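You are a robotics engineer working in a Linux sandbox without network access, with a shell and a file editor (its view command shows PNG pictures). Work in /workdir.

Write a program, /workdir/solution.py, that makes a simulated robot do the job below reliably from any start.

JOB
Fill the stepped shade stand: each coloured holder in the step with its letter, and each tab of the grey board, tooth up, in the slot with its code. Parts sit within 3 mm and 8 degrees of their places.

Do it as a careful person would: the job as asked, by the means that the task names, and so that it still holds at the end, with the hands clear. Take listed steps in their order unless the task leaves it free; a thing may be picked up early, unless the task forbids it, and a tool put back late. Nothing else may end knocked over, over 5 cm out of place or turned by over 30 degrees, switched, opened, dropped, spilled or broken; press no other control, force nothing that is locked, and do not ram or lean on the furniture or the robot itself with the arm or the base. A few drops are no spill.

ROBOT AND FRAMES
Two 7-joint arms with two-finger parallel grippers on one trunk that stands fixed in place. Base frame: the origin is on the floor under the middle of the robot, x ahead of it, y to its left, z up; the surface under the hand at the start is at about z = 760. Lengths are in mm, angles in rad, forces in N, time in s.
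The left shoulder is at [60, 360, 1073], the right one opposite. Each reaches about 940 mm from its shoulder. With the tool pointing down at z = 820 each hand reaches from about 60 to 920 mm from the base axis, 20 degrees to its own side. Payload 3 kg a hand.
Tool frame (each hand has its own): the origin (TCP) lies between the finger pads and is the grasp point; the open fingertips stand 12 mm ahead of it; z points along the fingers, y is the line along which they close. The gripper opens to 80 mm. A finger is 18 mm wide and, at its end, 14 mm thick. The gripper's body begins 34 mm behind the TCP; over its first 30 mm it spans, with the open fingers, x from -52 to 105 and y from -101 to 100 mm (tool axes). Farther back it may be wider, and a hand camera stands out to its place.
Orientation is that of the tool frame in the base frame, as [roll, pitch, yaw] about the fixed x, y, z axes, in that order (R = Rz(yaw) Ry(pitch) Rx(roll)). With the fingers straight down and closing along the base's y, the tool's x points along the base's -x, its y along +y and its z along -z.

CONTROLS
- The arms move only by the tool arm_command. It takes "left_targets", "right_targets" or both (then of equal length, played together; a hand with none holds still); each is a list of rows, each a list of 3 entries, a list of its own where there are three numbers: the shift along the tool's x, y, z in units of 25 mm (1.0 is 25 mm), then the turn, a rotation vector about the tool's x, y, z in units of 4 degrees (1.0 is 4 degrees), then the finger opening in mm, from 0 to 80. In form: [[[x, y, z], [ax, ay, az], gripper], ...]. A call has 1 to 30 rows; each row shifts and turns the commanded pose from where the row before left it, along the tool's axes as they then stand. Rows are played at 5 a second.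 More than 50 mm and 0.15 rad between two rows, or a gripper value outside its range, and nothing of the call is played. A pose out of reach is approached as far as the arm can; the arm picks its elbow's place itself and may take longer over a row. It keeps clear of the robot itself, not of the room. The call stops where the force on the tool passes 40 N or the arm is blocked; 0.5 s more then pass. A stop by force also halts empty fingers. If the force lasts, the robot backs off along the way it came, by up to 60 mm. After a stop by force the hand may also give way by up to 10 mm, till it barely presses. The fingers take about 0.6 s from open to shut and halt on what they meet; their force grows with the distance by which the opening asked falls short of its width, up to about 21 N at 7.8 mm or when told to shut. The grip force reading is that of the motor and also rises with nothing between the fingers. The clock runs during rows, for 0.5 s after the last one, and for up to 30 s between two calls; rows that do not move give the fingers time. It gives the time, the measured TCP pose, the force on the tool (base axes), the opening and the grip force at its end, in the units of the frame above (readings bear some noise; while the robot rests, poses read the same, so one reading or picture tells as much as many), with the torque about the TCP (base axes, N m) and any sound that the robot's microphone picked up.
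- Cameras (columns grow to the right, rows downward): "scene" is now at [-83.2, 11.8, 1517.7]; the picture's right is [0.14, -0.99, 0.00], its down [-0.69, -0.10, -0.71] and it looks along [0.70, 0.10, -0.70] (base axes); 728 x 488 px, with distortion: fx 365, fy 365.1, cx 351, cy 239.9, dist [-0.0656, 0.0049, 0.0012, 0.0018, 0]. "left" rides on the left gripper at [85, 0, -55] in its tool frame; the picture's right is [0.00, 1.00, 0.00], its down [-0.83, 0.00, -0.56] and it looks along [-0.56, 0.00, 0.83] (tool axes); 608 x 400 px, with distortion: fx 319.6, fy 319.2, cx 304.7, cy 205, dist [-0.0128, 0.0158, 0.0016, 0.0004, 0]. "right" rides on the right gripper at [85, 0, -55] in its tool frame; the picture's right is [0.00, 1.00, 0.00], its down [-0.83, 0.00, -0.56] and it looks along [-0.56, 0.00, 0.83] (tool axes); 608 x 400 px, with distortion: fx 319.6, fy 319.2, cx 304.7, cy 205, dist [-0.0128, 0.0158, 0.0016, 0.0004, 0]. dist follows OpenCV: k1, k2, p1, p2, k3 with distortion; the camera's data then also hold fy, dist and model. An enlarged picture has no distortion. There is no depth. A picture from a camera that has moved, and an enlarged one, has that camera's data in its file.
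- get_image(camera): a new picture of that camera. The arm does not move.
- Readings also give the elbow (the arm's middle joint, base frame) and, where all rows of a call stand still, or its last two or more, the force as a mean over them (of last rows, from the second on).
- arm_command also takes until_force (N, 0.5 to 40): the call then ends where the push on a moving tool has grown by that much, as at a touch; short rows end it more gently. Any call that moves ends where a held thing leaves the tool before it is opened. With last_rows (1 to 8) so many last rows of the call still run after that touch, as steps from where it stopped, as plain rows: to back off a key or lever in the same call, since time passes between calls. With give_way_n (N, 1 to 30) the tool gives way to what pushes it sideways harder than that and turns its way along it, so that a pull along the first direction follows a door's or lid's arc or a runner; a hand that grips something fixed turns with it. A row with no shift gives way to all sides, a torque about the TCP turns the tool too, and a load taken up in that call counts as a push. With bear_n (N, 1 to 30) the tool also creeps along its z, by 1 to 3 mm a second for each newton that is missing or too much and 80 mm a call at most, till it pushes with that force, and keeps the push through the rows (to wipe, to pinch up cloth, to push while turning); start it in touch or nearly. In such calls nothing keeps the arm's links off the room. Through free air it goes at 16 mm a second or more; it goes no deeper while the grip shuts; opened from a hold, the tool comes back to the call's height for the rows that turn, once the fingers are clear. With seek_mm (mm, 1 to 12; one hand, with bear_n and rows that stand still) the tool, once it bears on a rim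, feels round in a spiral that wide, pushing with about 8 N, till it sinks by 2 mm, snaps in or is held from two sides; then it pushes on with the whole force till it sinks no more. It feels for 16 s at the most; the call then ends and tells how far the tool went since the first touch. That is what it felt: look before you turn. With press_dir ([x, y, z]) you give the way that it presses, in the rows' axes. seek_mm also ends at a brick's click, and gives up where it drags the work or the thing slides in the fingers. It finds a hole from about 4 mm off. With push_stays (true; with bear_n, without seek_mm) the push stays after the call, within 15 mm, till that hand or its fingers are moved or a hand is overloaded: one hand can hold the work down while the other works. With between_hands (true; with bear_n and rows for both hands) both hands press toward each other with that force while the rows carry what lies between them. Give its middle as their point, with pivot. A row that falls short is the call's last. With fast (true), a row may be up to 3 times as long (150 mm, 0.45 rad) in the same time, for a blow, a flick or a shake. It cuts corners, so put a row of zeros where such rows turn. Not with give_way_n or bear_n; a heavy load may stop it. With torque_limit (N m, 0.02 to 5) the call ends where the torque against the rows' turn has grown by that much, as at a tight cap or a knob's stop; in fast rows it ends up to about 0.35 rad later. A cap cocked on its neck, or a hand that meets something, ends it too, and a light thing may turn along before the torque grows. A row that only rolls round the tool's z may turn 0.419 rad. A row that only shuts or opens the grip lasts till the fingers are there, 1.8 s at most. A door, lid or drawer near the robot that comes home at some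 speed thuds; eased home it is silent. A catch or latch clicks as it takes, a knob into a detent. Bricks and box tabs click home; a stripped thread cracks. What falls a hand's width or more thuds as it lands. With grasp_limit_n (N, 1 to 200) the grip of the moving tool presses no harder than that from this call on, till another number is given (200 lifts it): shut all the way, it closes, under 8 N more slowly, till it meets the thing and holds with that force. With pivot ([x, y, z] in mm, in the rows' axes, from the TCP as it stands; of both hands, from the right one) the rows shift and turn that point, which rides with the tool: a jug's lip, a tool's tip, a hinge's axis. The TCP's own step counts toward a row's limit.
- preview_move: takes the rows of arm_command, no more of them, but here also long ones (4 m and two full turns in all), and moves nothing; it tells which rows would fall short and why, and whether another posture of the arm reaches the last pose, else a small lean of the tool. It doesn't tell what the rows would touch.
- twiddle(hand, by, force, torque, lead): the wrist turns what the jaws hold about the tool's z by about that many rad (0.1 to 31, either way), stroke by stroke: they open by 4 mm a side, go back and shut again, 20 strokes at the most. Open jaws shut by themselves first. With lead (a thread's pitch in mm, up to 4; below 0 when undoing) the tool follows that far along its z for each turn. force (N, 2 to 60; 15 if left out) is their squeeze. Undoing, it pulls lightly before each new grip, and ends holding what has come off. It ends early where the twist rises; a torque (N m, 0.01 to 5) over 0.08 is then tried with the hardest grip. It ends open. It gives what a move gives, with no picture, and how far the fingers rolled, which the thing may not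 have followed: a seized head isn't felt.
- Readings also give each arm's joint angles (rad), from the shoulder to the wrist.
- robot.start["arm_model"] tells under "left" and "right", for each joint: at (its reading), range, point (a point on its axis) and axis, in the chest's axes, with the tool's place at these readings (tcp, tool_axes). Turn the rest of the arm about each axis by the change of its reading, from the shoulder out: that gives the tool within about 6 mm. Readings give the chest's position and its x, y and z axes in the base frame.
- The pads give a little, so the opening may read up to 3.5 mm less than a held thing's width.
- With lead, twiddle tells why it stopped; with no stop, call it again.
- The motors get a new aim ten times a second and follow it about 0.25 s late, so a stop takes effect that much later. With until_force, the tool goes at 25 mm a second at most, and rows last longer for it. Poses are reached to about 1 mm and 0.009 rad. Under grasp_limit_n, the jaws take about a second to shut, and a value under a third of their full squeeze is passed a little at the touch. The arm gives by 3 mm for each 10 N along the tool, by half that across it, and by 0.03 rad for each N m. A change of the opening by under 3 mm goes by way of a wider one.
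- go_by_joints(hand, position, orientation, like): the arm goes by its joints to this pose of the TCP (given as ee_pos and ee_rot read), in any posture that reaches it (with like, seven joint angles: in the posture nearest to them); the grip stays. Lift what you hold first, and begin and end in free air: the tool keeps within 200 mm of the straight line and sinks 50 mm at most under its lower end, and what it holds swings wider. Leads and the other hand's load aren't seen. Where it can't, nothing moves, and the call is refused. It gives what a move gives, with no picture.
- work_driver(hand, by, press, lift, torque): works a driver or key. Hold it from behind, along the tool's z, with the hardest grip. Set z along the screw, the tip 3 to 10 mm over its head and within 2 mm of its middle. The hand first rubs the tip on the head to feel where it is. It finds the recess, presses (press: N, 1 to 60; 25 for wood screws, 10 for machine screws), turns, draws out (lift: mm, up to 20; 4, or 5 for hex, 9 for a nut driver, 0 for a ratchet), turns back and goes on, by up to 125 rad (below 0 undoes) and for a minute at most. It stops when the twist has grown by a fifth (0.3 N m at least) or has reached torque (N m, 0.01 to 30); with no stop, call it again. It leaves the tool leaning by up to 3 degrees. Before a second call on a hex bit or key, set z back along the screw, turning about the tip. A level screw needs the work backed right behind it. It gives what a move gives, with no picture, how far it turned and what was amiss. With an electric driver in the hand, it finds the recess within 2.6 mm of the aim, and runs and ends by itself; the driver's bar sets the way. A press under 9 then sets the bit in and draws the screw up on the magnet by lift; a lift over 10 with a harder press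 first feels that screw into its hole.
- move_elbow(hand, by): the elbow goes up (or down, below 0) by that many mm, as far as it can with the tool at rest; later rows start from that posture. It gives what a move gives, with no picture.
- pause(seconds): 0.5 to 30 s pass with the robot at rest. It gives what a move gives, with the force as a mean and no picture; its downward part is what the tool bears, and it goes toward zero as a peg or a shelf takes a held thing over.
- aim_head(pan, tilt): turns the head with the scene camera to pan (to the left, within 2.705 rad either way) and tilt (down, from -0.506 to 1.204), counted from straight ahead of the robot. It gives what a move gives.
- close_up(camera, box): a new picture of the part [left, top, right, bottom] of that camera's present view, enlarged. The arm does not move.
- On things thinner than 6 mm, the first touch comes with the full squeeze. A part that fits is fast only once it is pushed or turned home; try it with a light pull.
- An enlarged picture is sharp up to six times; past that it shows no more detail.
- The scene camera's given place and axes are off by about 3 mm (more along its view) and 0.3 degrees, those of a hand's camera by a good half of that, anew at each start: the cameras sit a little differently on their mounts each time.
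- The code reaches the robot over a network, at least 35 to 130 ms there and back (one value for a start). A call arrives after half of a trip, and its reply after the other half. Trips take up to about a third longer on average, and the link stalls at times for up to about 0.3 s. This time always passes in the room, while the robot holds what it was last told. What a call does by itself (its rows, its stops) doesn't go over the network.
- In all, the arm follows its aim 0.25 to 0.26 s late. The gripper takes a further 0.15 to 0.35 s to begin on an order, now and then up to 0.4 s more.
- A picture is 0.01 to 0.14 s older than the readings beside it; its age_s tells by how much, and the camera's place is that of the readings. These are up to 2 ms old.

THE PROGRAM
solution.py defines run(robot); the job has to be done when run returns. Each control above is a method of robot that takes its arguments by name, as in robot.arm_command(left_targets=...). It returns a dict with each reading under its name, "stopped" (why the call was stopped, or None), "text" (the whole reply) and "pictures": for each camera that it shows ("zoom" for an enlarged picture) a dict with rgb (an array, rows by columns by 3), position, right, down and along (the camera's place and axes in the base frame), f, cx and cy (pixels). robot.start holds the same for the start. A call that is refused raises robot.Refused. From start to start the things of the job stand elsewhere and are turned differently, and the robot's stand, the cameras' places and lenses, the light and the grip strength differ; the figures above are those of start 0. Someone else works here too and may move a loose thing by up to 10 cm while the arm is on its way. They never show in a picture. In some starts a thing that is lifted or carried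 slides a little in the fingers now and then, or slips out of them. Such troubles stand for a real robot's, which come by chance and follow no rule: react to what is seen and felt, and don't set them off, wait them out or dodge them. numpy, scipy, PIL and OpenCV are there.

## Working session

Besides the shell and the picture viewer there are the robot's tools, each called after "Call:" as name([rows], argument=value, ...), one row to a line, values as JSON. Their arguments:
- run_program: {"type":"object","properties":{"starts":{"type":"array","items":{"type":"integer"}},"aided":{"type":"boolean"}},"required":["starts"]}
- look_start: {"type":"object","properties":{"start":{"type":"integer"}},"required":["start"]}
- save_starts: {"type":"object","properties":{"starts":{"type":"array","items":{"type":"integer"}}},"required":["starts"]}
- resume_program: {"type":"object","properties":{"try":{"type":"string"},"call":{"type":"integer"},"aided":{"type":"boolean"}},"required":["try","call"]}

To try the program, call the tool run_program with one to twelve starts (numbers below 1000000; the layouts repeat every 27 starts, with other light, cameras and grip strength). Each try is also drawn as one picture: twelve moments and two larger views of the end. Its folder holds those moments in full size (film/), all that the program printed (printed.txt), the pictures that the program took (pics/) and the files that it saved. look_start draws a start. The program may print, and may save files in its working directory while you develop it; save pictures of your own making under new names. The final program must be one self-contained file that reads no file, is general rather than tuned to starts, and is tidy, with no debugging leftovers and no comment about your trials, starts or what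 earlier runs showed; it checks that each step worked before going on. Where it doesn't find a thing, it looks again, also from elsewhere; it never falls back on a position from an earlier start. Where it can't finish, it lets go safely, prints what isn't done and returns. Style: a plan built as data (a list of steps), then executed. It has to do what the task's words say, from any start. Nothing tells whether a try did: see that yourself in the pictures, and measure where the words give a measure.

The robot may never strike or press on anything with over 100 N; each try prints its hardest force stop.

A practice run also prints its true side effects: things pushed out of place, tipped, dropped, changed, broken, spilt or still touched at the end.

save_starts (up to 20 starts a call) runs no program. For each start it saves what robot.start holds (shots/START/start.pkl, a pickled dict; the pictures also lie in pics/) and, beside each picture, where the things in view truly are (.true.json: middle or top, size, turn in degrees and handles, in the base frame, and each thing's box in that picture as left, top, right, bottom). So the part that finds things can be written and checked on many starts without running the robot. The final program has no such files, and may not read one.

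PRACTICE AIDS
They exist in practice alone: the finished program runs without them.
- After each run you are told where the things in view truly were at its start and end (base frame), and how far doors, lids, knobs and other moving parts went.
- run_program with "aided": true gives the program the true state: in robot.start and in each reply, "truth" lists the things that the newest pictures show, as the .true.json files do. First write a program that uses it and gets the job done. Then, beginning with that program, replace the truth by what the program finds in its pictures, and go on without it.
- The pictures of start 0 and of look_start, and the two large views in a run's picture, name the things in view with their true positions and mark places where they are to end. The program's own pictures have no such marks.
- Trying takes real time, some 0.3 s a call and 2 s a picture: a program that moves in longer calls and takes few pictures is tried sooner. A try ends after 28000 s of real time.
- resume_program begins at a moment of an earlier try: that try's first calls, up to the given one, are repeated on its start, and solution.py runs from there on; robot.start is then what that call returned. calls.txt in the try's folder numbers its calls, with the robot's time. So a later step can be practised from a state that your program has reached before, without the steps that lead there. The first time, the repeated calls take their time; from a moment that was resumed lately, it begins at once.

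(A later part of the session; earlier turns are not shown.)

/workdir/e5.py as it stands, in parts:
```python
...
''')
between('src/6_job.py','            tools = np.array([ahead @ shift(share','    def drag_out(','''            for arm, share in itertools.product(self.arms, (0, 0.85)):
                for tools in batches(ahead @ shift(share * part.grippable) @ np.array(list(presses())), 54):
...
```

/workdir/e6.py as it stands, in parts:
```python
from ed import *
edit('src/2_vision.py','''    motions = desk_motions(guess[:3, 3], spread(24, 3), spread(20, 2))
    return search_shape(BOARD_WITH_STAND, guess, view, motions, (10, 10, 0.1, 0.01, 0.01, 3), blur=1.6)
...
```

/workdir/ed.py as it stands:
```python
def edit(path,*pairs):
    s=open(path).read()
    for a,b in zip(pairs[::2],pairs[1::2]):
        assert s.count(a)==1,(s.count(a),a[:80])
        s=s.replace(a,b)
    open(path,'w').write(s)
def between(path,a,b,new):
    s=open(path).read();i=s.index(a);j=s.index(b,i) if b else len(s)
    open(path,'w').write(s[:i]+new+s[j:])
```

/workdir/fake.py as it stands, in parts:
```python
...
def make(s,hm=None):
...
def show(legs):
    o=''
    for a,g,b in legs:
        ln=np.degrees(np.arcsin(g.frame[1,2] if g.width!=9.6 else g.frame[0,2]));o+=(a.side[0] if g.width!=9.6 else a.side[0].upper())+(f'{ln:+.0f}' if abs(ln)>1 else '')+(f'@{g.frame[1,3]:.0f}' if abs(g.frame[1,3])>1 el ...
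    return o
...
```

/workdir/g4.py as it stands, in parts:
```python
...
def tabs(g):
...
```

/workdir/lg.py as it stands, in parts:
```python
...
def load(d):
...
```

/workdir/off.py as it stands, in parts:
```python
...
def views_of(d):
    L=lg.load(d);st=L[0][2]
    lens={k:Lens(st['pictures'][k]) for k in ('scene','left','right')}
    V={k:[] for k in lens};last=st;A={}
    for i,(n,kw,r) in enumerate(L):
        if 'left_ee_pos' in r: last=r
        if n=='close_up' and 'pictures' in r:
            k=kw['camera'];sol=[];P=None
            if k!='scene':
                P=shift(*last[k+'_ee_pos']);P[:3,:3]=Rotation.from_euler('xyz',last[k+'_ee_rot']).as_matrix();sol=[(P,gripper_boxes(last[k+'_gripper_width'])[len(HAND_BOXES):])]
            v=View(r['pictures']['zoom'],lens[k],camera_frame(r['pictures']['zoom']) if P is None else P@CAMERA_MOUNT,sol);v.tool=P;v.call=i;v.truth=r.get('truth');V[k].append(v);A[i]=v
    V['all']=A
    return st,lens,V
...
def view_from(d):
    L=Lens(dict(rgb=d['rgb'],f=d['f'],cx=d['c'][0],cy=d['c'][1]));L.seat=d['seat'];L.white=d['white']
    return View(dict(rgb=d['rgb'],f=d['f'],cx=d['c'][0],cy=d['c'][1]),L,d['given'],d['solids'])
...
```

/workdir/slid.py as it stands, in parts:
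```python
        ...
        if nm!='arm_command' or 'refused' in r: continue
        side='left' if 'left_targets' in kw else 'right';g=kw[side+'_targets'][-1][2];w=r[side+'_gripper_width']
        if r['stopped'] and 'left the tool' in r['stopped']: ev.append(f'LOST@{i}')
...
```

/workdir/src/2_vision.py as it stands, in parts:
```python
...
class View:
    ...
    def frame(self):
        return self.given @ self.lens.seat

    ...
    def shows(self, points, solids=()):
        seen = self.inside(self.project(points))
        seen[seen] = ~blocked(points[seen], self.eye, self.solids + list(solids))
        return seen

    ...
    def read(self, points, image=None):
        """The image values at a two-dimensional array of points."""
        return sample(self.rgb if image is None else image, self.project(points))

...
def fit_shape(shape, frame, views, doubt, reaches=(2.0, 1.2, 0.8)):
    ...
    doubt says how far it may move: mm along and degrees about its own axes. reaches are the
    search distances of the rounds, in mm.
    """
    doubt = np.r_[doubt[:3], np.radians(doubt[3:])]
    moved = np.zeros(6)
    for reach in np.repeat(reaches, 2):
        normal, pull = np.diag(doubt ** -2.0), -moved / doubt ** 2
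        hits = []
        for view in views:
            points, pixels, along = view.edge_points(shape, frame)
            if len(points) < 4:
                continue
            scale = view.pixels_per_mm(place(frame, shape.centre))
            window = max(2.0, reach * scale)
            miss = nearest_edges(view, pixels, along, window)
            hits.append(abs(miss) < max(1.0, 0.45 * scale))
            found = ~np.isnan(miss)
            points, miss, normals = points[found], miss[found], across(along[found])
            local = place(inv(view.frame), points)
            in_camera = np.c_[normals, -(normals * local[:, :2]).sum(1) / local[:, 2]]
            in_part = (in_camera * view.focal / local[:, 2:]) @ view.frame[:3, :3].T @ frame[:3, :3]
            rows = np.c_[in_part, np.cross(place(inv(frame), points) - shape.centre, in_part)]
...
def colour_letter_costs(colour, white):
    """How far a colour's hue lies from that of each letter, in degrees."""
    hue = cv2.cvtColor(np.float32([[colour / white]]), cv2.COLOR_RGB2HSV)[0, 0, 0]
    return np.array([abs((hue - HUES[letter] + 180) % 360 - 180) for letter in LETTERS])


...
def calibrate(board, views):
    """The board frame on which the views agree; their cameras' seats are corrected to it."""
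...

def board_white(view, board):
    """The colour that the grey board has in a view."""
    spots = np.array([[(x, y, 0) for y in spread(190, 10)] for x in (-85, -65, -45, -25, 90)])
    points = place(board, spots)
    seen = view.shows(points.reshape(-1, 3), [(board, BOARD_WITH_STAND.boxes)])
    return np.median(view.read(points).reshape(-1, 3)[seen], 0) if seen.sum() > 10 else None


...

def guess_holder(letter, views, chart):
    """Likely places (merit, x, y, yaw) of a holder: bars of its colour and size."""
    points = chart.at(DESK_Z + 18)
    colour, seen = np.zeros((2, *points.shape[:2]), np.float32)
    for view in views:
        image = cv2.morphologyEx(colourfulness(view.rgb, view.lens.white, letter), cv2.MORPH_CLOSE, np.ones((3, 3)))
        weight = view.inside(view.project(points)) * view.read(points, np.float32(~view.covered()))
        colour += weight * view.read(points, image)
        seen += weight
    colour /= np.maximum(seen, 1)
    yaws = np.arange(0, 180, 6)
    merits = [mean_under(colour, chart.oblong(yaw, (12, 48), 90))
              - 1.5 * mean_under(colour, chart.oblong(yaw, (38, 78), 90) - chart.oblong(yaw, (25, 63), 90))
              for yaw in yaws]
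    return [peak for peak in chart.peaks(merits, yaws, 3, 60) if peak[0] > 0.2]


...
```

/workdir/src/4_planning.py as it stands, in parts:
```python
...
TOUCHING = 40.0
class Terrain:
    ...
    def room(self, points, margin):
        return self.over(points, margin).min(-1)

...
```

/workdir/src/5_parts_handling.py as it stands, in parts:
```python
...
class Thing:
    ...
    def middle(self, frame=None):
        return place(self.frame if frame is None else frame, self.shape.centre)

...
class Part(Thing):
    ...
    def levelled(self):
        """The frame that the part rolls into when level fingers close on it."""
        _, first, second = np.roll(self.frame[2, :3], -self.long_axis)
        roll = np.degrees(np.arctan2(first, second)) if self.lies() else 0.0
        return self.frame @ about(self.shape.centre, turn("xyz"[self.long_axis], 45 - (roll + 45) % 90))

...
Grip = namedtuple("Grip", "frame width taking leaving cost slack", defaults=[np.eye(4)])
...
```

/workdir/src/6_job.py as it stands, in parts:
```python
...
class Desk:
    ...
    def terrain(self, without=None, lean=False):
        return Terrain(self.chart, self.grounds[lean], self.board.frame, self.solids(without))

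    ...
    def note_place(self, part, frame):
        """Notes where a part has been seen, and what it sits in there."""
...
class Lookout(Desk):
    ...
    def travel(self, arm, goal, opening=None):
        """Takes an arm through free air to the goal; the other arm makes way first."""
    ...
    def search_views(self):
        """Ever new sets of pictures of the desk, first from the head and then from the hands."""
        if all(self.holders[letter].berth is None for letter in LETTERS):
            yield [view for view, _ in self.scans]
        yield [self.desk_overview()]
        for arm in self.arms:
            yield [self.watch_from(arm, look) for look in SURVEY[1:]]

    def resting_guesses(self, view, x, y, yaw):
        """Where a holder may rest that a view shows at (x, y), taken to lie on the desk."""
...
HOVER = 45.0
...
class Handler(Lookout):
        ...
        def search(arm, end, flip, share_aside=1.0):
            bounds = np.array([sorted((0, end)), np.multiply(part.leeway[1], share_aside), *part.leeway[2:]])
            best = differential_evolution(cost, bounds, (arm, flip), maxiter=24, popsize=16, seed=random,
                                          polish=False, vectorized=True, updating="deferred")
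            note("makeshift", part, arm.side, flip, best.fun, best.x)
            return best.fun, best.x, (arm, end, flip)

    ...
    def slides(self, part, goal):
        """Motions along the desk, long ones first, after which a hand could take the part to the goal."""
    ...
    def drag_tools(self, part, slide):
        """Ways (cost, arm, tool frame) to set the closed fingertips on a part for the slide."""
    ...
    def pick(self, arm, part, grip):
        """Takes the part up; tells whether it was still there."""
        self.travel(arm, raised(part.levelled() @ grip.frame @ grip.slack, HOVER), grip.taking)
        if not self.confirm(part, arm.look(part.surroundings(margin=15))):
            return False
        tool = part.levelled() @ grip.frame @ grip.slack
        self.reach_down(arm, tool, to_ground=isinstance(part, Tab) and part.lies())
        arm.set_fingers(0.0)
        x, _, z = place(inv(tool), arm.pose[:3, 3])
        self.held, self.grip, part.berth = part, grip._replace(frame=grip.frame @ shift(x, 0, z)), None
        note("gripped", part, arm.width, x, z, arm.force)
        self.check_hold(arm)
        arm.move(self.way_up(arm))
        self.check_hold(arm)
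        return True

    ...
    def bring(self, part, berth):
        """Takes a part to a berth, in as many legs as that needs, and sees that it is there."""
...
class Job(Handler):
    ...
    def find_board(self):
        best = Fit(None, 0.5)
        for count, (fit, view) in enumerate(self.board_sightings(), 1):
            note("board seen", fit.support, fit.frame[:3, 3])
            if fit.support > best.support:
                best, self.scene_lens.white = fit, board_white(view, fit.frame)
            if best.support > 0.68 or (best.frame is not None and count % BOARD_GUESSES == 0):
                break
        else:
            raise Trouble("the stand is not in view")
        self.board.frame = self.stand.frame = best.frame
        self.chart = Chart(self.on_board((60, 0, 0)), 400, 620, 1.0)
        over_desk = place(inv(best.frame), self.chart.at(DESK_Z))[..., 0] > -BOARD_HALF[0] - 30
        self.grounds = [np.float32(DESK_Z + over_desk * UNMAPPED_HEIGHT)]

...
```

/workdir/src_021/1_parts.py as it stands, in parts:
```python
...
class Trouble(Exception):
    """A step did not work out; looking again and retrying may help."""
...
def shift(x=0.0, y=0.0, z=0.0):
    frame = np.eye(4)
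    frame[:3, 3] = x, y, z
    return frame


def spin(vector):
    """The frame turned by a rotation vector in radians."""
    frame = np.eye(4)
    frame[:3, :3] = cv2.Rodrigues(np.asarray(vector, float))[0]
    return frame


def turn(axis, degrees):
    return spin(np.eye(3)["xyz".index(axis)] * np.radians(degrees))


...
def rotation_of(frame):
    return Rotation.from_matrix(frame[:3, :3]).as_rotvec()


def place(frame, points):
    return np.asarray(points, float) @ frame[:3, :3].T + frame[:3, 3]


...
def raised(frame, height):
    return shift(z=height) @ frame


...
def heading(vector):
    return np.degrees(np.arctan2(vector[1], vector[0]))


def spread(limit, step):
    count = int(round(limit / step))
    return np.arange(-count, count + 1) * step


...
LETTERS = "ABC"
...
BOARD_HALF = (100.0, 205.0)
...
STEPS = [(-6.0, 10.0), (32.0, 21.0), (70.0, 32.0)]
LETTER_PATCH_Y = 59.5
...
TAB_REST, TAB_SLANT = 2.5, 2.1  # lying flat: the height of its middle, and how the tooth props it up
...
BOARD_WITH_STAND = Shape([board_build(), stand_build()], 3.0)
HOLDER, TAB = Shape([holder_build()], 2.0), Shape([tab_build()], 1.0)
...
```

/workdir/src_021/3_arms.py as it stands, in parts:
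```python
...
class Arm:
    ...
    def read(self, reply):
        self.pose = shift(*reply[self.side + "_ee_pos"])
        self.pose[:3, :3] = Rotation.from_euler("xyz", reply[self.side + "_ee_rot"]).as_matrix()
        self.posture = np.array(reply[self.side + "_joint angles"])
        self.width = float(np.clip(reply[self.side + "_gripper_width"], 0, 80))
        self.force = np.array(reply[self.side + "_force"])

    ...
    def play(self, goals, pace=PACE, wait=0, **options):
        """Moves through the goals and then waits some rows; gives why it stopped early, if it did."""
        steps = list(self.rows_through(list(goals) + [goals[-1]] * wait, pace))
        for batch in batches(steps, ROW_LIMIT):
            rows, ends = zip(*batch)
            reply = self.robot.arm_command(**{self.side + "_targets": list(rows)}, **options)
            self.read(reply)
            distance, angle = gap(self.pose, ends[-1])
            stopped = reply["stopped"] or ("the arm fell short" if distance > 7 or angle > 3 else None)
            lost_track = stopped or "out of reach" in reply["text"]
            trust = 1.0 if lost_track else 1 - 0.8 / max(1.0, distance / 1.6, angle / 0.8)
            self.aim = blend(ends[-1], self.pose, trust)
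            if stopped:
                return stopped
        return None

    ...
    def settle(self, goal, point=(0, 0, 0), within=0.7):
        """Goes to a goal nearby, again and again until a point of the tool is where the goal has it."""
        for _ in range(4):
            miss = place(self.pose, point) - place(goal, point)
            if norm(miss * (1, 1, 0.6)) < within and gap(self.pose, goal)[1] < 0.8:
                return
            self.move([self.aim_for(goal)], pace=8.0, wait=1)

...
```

View /workdir/v/a.png

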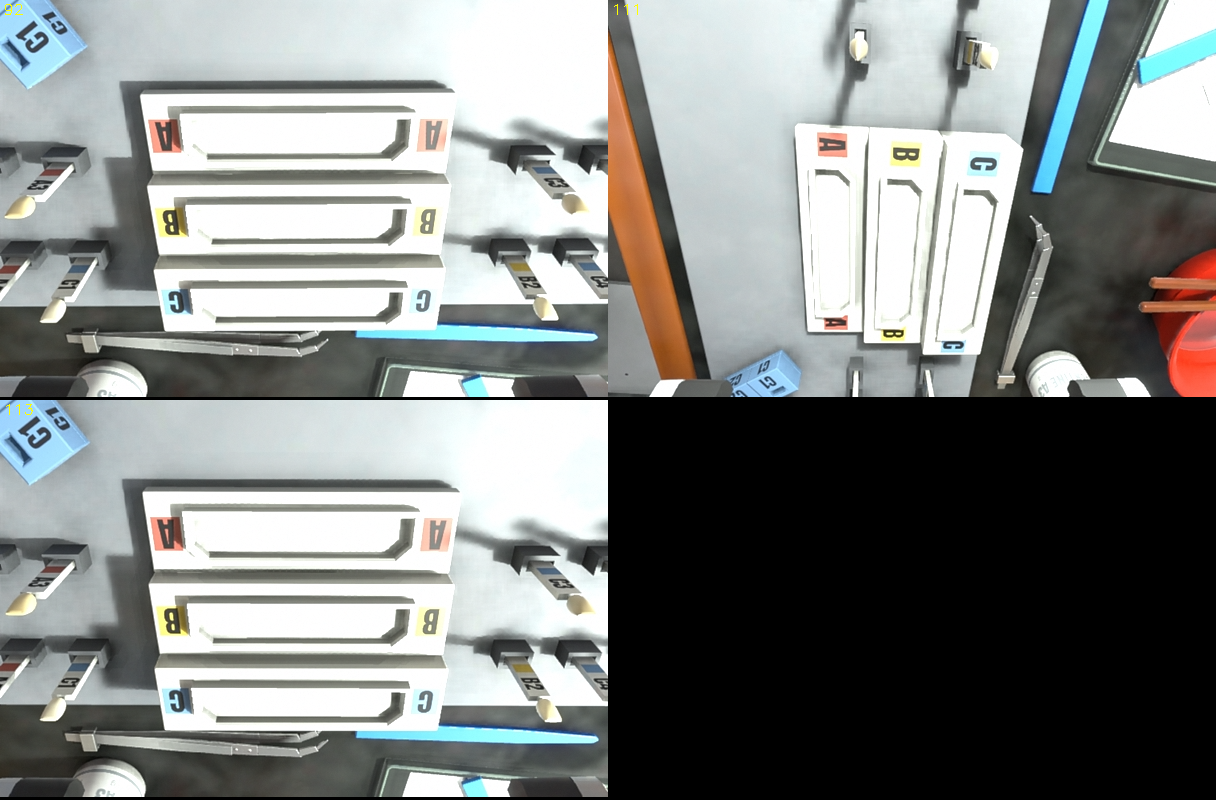

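```bash
cd /workdir; export OMP_NUM_THREADS=1; cat > t73.py <<'E'
exec(open('off.py').read())
import re
def costs(view,board,white):
    out=[]
    for x, z in STEPS:
        rims = [[(x + dx, y + dy, z) for dx in spread(6, 1) for dy in (-5, 5)] for y in (-LETTER_PATCH_Y, LETTER_PATCH_Y)]
        colours = view.read(place(board, rims)).reshape(-1, 3) / white
        vivid = colours[np.argsort(np.ptp(colours, axis=1))[-16:]]
        out.append(colour_letter_costs(vivid.mean(0) * white, white))
    return np.array(out)
D={}
for d in sorted(glob.glob('runs/02[0-9]_*')):
    N=open(d+'/notes.txt').read();m=re.search(r'\[(\d+) t\S+ calibrated',N);b=re.search(r'\] board \[(.*?)\] (\S+)',N)
    if not(m and b): continue
    st,lens,V=views_of(d);k=int(m[1]);vs=[v for c,v in V['all'].items() if c<=k][-8:]
    B=calibrate(shift(*map(float,b[1].split(',')))@turn('z',float(b[2])),vs)
    D[d]=(B,[dict(rgb=v.rgb.astype(np.uint8),f=v.focal,c=v.middle,seat=v.lens.seat,white=board_white(v,B),given=v.given,solids=v.solids) for v in vs])
    print(d[5:],[np.diag(costs(v,B,board_white(v,B))).round().astype(int).tolist() for v in vs],flush=True)
pickle.dump(D,open('exp/letters.pkl','wb'))
E
timeout 570 python3 t73.py 2>&1 | cut -c1-200 | head -40
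```

```text
020_start166 [[5, 2, 4], [4, 4, 2], [5, 7, 4], [5, 3, 3], [5, 1, 5], [3, 8, 4], [5, 3, 3], [5, 1, 3]]
020_start168 [[4, 3, 1], [4, 3, 1], [3, 13, 15], [5, 0, 4], [4, 2, 3], [4, 4, 1], [5, 4, 3], [5, 2, 3]]
020_start169 [[4, 1, 1], [4, 2, 2], [4, 4, 0], [5, 1, 2], [5, 10, 3], [5, 0, 2], [5, 0, 3], [5, 3, 2]]
020_start171 [[4, 2, 2], [5, 2, 3], [4, 3, 1], [5, 2, 3], [4, 1, 2], [4, 2, 2], [5, 1, 3], [5, 2, 3]]
020_start178 [[5, 2, 3], [4, 2, 4], [4, 4, 0], [4, 3, 2], [5, 1, 4], [4, 4, 1], [5, 1, 3], [5, 2, 3]]
020_start180 [[5, 2, 4], [5, 0, 4], [4, 1, 3], [5, 1, 4], [5, 0, 4], [7, 10, 8], [5, 4, 5], [5, 1, 4]]
020_start188 [[5, 3, 3], [4, 3, 2], [2, 13, 21], [5, 2, 3], [6, 1, 5], [5, 7, 0], [5, 2, 3], [5, 0, 3]]
020_start198 [[5, 2, 3], [4, 3, 2], [4, 3, 2], [4, 2, 3], [5, 1, 3], [5, 2, 3], [5, 1, 3], [4, 3, 2]]
021_start216 [[6, 1, 6], [4, 3, 2], [4, 6, 1], [5, 1, 3], [5, 2, 5], [3, 9, 3], [4, 4, 2], [5, 1, 4]]
021_start217 [[5, 3, 3], [5, 7, 4], [3, 13, 16], [4, 1, 2], [4, 3, 2], [5, 4, 3], [4, 9, 3], [5, 2, 5]]
021_start225 [[5, 1, 2], [4, 2, 2], [4, 4, 1], [5, 2, 3], [5, 1, 2], [4, 2, 2], [5, 2, 2], [4, 1, 2]]
021_start229 [[5, 3, 4], [4, 4, 1], [4, 7, 0], [5, 3, 3], [5, 2, 5], [2, 12, 9], [5, 4, 2], [5, 1, 4]]
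021_start252 [[5, 1, 3], [5, 2, 3], [3, 4, 1], [4, 2, 2], [5, 0, 3], [5, 1, 3], [5, 1, 3], [4, 2, 3]]
022_start272 [[4, 1, 2], [5, 0, 4], [4, 3, 2], [4, 2, 2], [5, 1, 3], [5, 2, 3], [5, 0, 4], [5, 1, 3]]
022_start273 [[5, 3, 2], [5, 4, 3], [5, 4, 3], [4, 9, 1], [5, 2, 13], [5, 2, 10], [5, 2, 11], [6, 5, 24]]
022_start278 [[5, 0, 3], [5, 1, 3], [4, 0, 2], [4, 1, 2], [5, 0, 3], [5, 1, 3], [5, 3, 4], [4, 1, 3]]
022_start279 [[5, 1, 3], [4, 2, 2], [4, 4, 1], [4, 2, 2], [4, 5, 3], [4, 2, 3], [5, 2, 3], [4, 2, 3]]
022_start282 [[5, 2, 5], [4, 4, 1], [2, 11, 12], [4, 1, 3], [5, 2, 5], [4, 8, 0], [5, 4, 2], [5, 2, 3]]
022_start287 [[5, 1, 3], [4, 0, 3], [4, 2, 2], [5, 2, 5], [5, 1, 3], [4, 2, 1], [5, 1, 3], [6, 5, 5]]
022_start289 [[4, 2, 2], [4, 3, 2], [5, 6, 3], [5, 3, 2], [5, 2, 3], [4, 5, 0], [4, 3, 3], [5, 1, 4]]
022_start306 [[4, 1, 1], [4, 2, 1], [4, 3, 1], [5, 2, 2], [5, 3, 4], [5, 2, 3], [5, 1, 3], [5, 2, 2]]
```

```bash
cd /workdir; export OMP_NUM_THREADS=1; cat > t74.py <<'E'
exec(open('off.py').read())
# misses between the integrated rows and the measured end pose, call by call
def pose(r,s):
    P=shift(*r[s+'_ee_pos']);P[:3,:3]=Rotation.from_euler('xyz',r[s+'_ee_rot']).as_matrix();return P
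L=lg.load(sys.argv[1]);last=L[0][2]
for i,(n,kw,r) in enumerate(L):
    if n=='arm_command' and any(int(a.split(':')[0])<=i<int(a.split(':')[1]) for a in sys.argv[2:]):
        s='left' if 'left_targets' in kw else 'right';P=pose(last,s);P0=P
        for row in kw[s+'_targets']: P=P@shift(*np.array(row[0])*25)@spin(np.radians(np.array(row[1])*4))
        print(i,s,len(kw[s+'_targets']),'dt',round(r['t']-last['t'],1),'moved',(P-P0)[:3,3],'miss',(pose(r,s)-P)[:3,3],np.degrees(rotation_of(inv(P)@pose(r,s))),np.array(r[s+'_joint angles']),re.sub(r'(left|right)_[a-z_ ]+: (\[.*?\]|\S+)|\n','',r['text'])[10:170] if 0 else '')
    if 'left_ee_pos' in r: last=r
E
sed -i '1a import re' t74.py; python3 t74.py runs/022_start289 166:175 243:250; python3 - <<'E'
import lg
L=lg.load('runs/022_start289');print(L[248][2]['text'][-500:]);print(L[0][2]['arm_model']['left']['range'])
E
```

```text
166 right 1 dt 1.0 moved [0. 0. 0.] miss [ 0.2 -1.  -1.5] [-0.    0.29  0.12] [ 0.29  0.86  0.22  1.42 -0.24  0.9  -0.99] 
167 right 4 dt 1.4 moved [-0.02  0.09 45.  ] miss [-0.18  1.61  0.2 ] [ 0.  0. -0.] [ 0.29  0.79  0.23  1.42 -0.22  0.97 -1.  ] 
168 right 16 dt 4.9 moved [ 9.01  0.99 25.46] miss [-0.31 -1.39  0.24] [ 0.22 -0.2  -0.01] [0.42 0.95 0.02 1.   0.08 1.41 0.41] 
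170 right 7 dt 5.1 moved [ -18.6  -142.3   -43.23] miss [-4.4   1.3   0.63] [-0.23  0.26  0.13] [ 0.34  0.61 -0.08  1.77  0.06  0.77  0.24] 
172 right 10 dt 3.1 moved [  3.78  -0.57 -46.12] miss [ 5.32 -0.63 -2.48] [-0.    0.07  0.09] [ 0.33  0.72 -0.07  1.72  0.07  0.71  0.23] 
173 right 2 dt 0.9 moved [ 0.02  0.   45.  ] miss [-1.22  0.2   1.7 ] [-0.  0. -0.] [ 0.34  0.63 -0.07  1.74  0.06  0.78  0.24] 
174 right 5 dt 2.7 moved [-23.22  10.69  19.16] miss [ 0.62 -0.09 -0.26] [-0.19 -0.11 -0.17] [ 0.47  0.52 -0.16  1.9  -0.17  0.64  0.26] 
243 left 14 dt 4.8 moved [-20.25 -10.1   24.08] miss [ 0.65 -1.1   0.92] [-0.03 -0.36 -0.31] [ 0.87  0.67 -0.22  1.58 -0.08  0.88  0.55] 
245 left 24 dt 13.0 moved [-236.85  512.02   44.13] miss [ 0.35  2.78 -6.03] [0.25 0.31 0.14] [ 0.28 -0.48 -0.65  2.88 -0.44  0.71 -0.74] 
246 right 2 dt 1.0 moved [ 0.08  0.05 45.  ] miss [-0.08 -1.95  1.1 ] [ 0.13 -0.11  0.  ] [ 0.07 -0.57 -0.36  2.83 -0.26  0.87 -0.86] 
248 left 30 dt 7.1 moved [ 292.79 -647.7   -60.78] miss [2.01 2.4  6.98] [-0.07 -0.13 -0.24] [ 0.85  1.01 -0.21  1.11  0.38  0.73  0.94] 
249 left 19 dt 6.6 moved [ 20.6  261.8  -30.98] miss [-0.6  -2.    0.78] [-0.29 -0.32 -0.17] [ 0.4   0.74  0.04  1.57 -0.03  0.83 -1.12] 

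right_ee_pos: [385.3, -449.4, 985.5]
right_ee_rot: [-3.14, -0.002, -2.354]
right_force: [-0.2, 0.4, -0.2]
right_moment: [0.05, -0.01, 0.02]
right_gripper_width: 80.1
right_grip_force: 0.1
right_joint angles: [0.066, -0.572, -0.361, 2.834, -0.257, 0.866, -0.859]
right_elbow: [-42.4, -396.8, 1381.6]
left joints allow a turn about the tool's z of: [5.061, -1.222]
chest position: [-0.0, 0.1, 1073.2]
chest axes: [[1.0, -0.0001, 0.0], [0.0001, 1.0, 0.0], [0.0, 0.0, 1.0]]
head pan, tilt: [0.019, 0.84]
[[-2.86234, 2.86234], [-1.72788, 1.72788], [-2.86234, 2.86234], [0.10472, 3.03687], [-2.86234, 2.86234], [-0.57596, 3.12414], [-3.64774, 2.07694]]
```

```bash
cd /workdir; export OMP_NUM_THREADS=1; python3 - <<'E'
from ed import *
between('src/2_vision.py', 'def board_white(', 'def guess_holder(', '''def board_white(views, board):
    """The colour that the grey board has in the views of one camera, leaving out what is overexposed."""
    points = place(board, [[(x, y, 0) for y in spread(190, 10)] for x in (-85, -65, -45, -25, 90)])
    colours = np.vstack([view.read(points).reshape(-1, 3)[view.shows(points.reshape(-1, 3), [(board, BOARD_WITH_STAND.boxes)])]
                         for view in views])
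    brightest = colours.max(1)
    return np.median(colours[brightest <= max(235, np.percentile(brightest, 25))], 0)


def patch_costs(view, board, x, z):
    """How far the colour of a step's letter patches lies from that of each letter."""
    rims = [[(x + dx, y + dy, z) for dx in spread(6, 1) for dy in (-5, 5)] for y in (-LETTER_PATCH_Y, LETTER_PATCH_Y)]
    colours = view.read(place(board, rims)).reshape(-1, 3)
    vivid = colours[np.argsort(np.ptp(colours / view.lens.white, axis=1))[-16:]]
    return colour_letter_costs(vivid.mean(0), view.lens.white)


def step_letters(views, board):
    """The letter of each step, from the front one back."""
    costs = np.median([[patch_costs(view, board, x, z) for x, z in STEPS] for view in views], 0)
    rows, columns = linear_sum_assignment(costs)
    if costs[rows, columns].max() > 25:
        raise Trouble("the letters of the steps are not clear")
    return [LETTERS[k] for k in columns]


''')
edit('src/6_job.py', "board_white(view, fit.frame)", "board_white([view], fit.frame)",
'''        for view in views:
            view.lens.white = board_white(view, board)
        letters = step_letters(views[-1], board, views[-1].lens.white)
        if letters is None:
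            raise Trouble("the letters of the steps are not clear")
''','''        for arm in self.arms:
            arm.lens.white = board_white([view for view in views if view.lens is arm.lens], board)
        letters = step_letters(views, board)
''',
'''        self.travel(arm, raised(part.levelled() @ grip.frame @ grip.slack, HOVER), grip.taking)
''','''        over = raised(part.levelled() @ grip.frame @ grip.slack, HOVER)
        self.travel(arm, over, grip.taking)
        arm.settle(over, within=2.5)
''')
edit('src/3_arms.py', "distance > 7 or angle > 3", "distance > 12 or angle > 4")
E
cat > t76.py <<'E'
exec(open('off.py').read())
D=pickle.load(open('exp/letters.pkl','rb'))
for d,(B,vs) in D.items():
    V=[view_from(v) for v in vs];o=[]
    for g in (V[:4],V[4:]):
        w=board_white(g,B);o+=[g[-1].lens.white/g[-1].lens.white[1],w/w[1],w[1]]
        for v in g: v.lens.white=w
    print(d[5:],*o,np.diag(np.median([[patch_costs(v,B,x,z) for x,z in STEPS] for v in V],0)).round(),step_letters(V,B))
E
python3 t76.py | cut -c1-170
cat > t75.py <<'E'
exec(open('fake.py').read().split("if __name__=='__main__':")[0])
class Sim(Job):
    def carry(self,part,leg):
        self.log.append(('' if part is self.subject else part.code+':')+show([leg])+('m' if leg.grip.slack is not Grip._field_defaults['slack'] else ''))
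        part.frame,part.berth=leg.berth.frame,leg.berth
        if leg.berth.depth==0: part.berth=None
        self.busy_arm=leg.arm
    def drag_out(self,part,goal):
        for slide in self.slides(part,goal):
            cost,arm,tool=min(self.drag_tools(part,slide),key=lambda w:w[0])
            if cost<TOUCHING: part.frame=slide@part.frame;self.log.append('drag');return True
        return False
Job=Sim
def case(seed):
    rng=np.random.default_rng(seed);s=int(rng.integers(27));j=make(s);j.log=[];B=j.board.frame
    for h in j.holders.values(): j.note_place(h,j.homes[h].frame)
    order=[l+d for l in 'ABC' for d in rng.permutation(list('1234'))];k=int(rng.integers(12))
    for c in order[:k]: j.note_place(j.tabs[c],j.homes[j.tabs[c]].frame)
    t=j.subject=j.tabs[order[k]];a,b=t.frame[:2,3],j.homes[t].frame[:2,3];t.frame=t.berth=None;T=j.terrain()
    while True:
        xy=a+(b-a)*rng.random()+rng.normal(size=2)*30;g=766 if (abs(place(inv(B),(*xy,0))[:2])<BOARD_HALF).all() else 760
        f=shift(*xy,g+TAB_REST)@turn('z',rng.random()*360)@turn('y',90-TAB_SLANT)@shift(*-TAB.centre)
        if T.room(place(f,TAB.skin),1)>-1.5: break
    t.frame=f
    return s,j,t,order,k
if __name__=='__main__':
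  for seed in range(*map(int,sys.argv[1:3])):
    s,j,t,order,k=case(seed);t0=time.time();where=place(inv(j.board.frame),t.middle()).round(),round(heading(t.frame[:,2]))
    try: j.bring(t,j.homes[t]);res='ok'
    except Trouble as e: res='FAIL'
    print(seed,'layout',s,t.code,k,*where,res,j.log,round(time.time()-t0),flush=True)
E
(nohup nice -n 19 python3 t75.py 0 40 > exp/t75a.txt 2>&1 &) ; python3 build.py dev; sleep 100; cat exp/t75a.txt
```

```text
020_start166 [0.98 1.   1.02] [0.98 1.   1.02] 133.75 [0.99 1.   1.  ] [0.99 1.   1.01] 150.74316 [5. 3. 3.] ['A', 'B', 'C']
020_start168 [1. 1. 1.] [0.98 1.   1.  ] 159.8833 [0.96 1.   1.  ] [0.94 1.   1.01] 141.854 [4. 4. 2.] ['A', 'B', 'C']
020_start169 [1.01 1.   1.  ] [1.01 1.   0.99] 147.5 [1.03 1.   0.98] [1.03 1.   0.98] 170.60547 [5. 2. 2.] ['A', 'B', 'C']
020_start171 [0.97 1.   1.01] [0.97 1.   1.01] 142.21875 [0.96 1.   1.02] [0.96 1.   1.01] 166.72852 [4. 2. 2.] ['A', 'B', 'C']
020_start178 [0.98 1.   1.  ] [0.98 1.   1.  ] 150.64453 [1.01 1.   1.01] [1.01 1.   1.01] 158.46533 [4. 2. 3.] ['A', 'B', 'C']
020_start180 [0.99 1.   0.99] [1.01 1.   0.99] 157.72656 [0.99 1.   1.01] [1.02 1.   1.01] 155.53809 [5. 1. 4.] ['A', 'B', 'C']
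020_start188 [0.95 1.   1.01] [0.94 1.   1.01] 146.875 [0.99 1.   0.98] [0.97 1.   0.99] 148.33789 [5. 3. 2.] ['A', 'B', 'C']
020_start198 [1.01 1.   0.99] [1.02 1.   0.99] 153.60156 [0.99 1.   0.99] [1.   1.   0.98] 157.40625 [4. 2. 3.] ['A', 'B', 'C']
021_start216 [0.97 1.   1.01] [0.94 1.   1.02] 157.3125 [0.98 1.   1.02] [0.96 1.   1.01] 143.08301 [4. 4. 2.] ['A', 'B', 'C']
021_start217 [1.   1.   0.98] [0.96 1.   1.  ] 155.85547 [0.98 1.   1.03] [0.93 1.   1.03] 160.4414 [5. 6. 2.] ['A', 'B', 'C']
021_start225 [0.96 1.   1.  ] [0.96 1.   1.  ] 153.53809 [0.98 1.   0.98] [0.98 1.   0.98] 167.9375 [5. 2. 2.] ['A', 'B', 'C']
021_start229 [0.94 1.   1.02] [0.93 1.   1.03] 145.71289 [0.98 1.   1.  ] [0.96 1.   1.  ] 161.58008 [5. 4. 2.] ['A', 'B', 'C']
021_start252 [0.97 1.   1.01] [0.98 1.   1.02] 144.33008 [0.97 1.   0.98] [0.98 1.   0.98] 164.24414 [5. 1. 3.] ['A', 'B', 'C']
022_start272 [1.   1.   1.04] [1.02 1.   1.04] 142.0918 [0.99 1.   1.  ] [0.99 1.   1.01] 155.69824 [5. 1. 3.] ['A', 'B', 'C']
022_start273 [0.9  1.   1.02] [0.97 1.   1.02] 144.38672 [0.9  1.   1.02] [0.96 1.   1.01] 197.0 [5. 3. 6.] ['A', 'B', 'C']
022_start278 [0.97 1.   0.98] [0.99 1.   0.98] 140.87402 [0.96 1.   1.01] [0.96 1.   1.01] 159.58008 [5. 0. 3.] ['A', 'B', 'C']
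022_start279 [0.98 1.   1.  ] [0.99 1.   1.  ] 151.0 [0.99 1.   0.99] [1.   1.   0.98] 170.60449 [4. 2. 3.] ['A', 'B', 'C']
022_start282 [0.99 1.   0.99] [0.96 1.   1.  ] 149.98438 [0.98 1.   0.97] [0.95 1.   0.99] 145.87695 [4. 4. 3.] ['A', 'B', 'C']
022_start287 [1.03 1.   1.02] [1.   1.   1.01] 156.66992 [1.04 1.   0.98] [0.99 1.   0.98] 145.20312 [5. 0. 3.] ['A', 'B', 'C']
022_start289 [0.99 1.   0.99] [0.99 1.   0.99] 145.2832 [0.99 1.   1.01] [0.98 1.   1.  ] 153.99805 [5. 2. 3.] ['A', 'B', 'C']
022_start306 [1.02 1.   0.96] [1.02 1.   0.96] 156.0 [0.97 1.   0.99] [0.97 1.   0.99] 177.01562 [5. 2. 2.] ['A', 'B', 'C']
2326 lines
```

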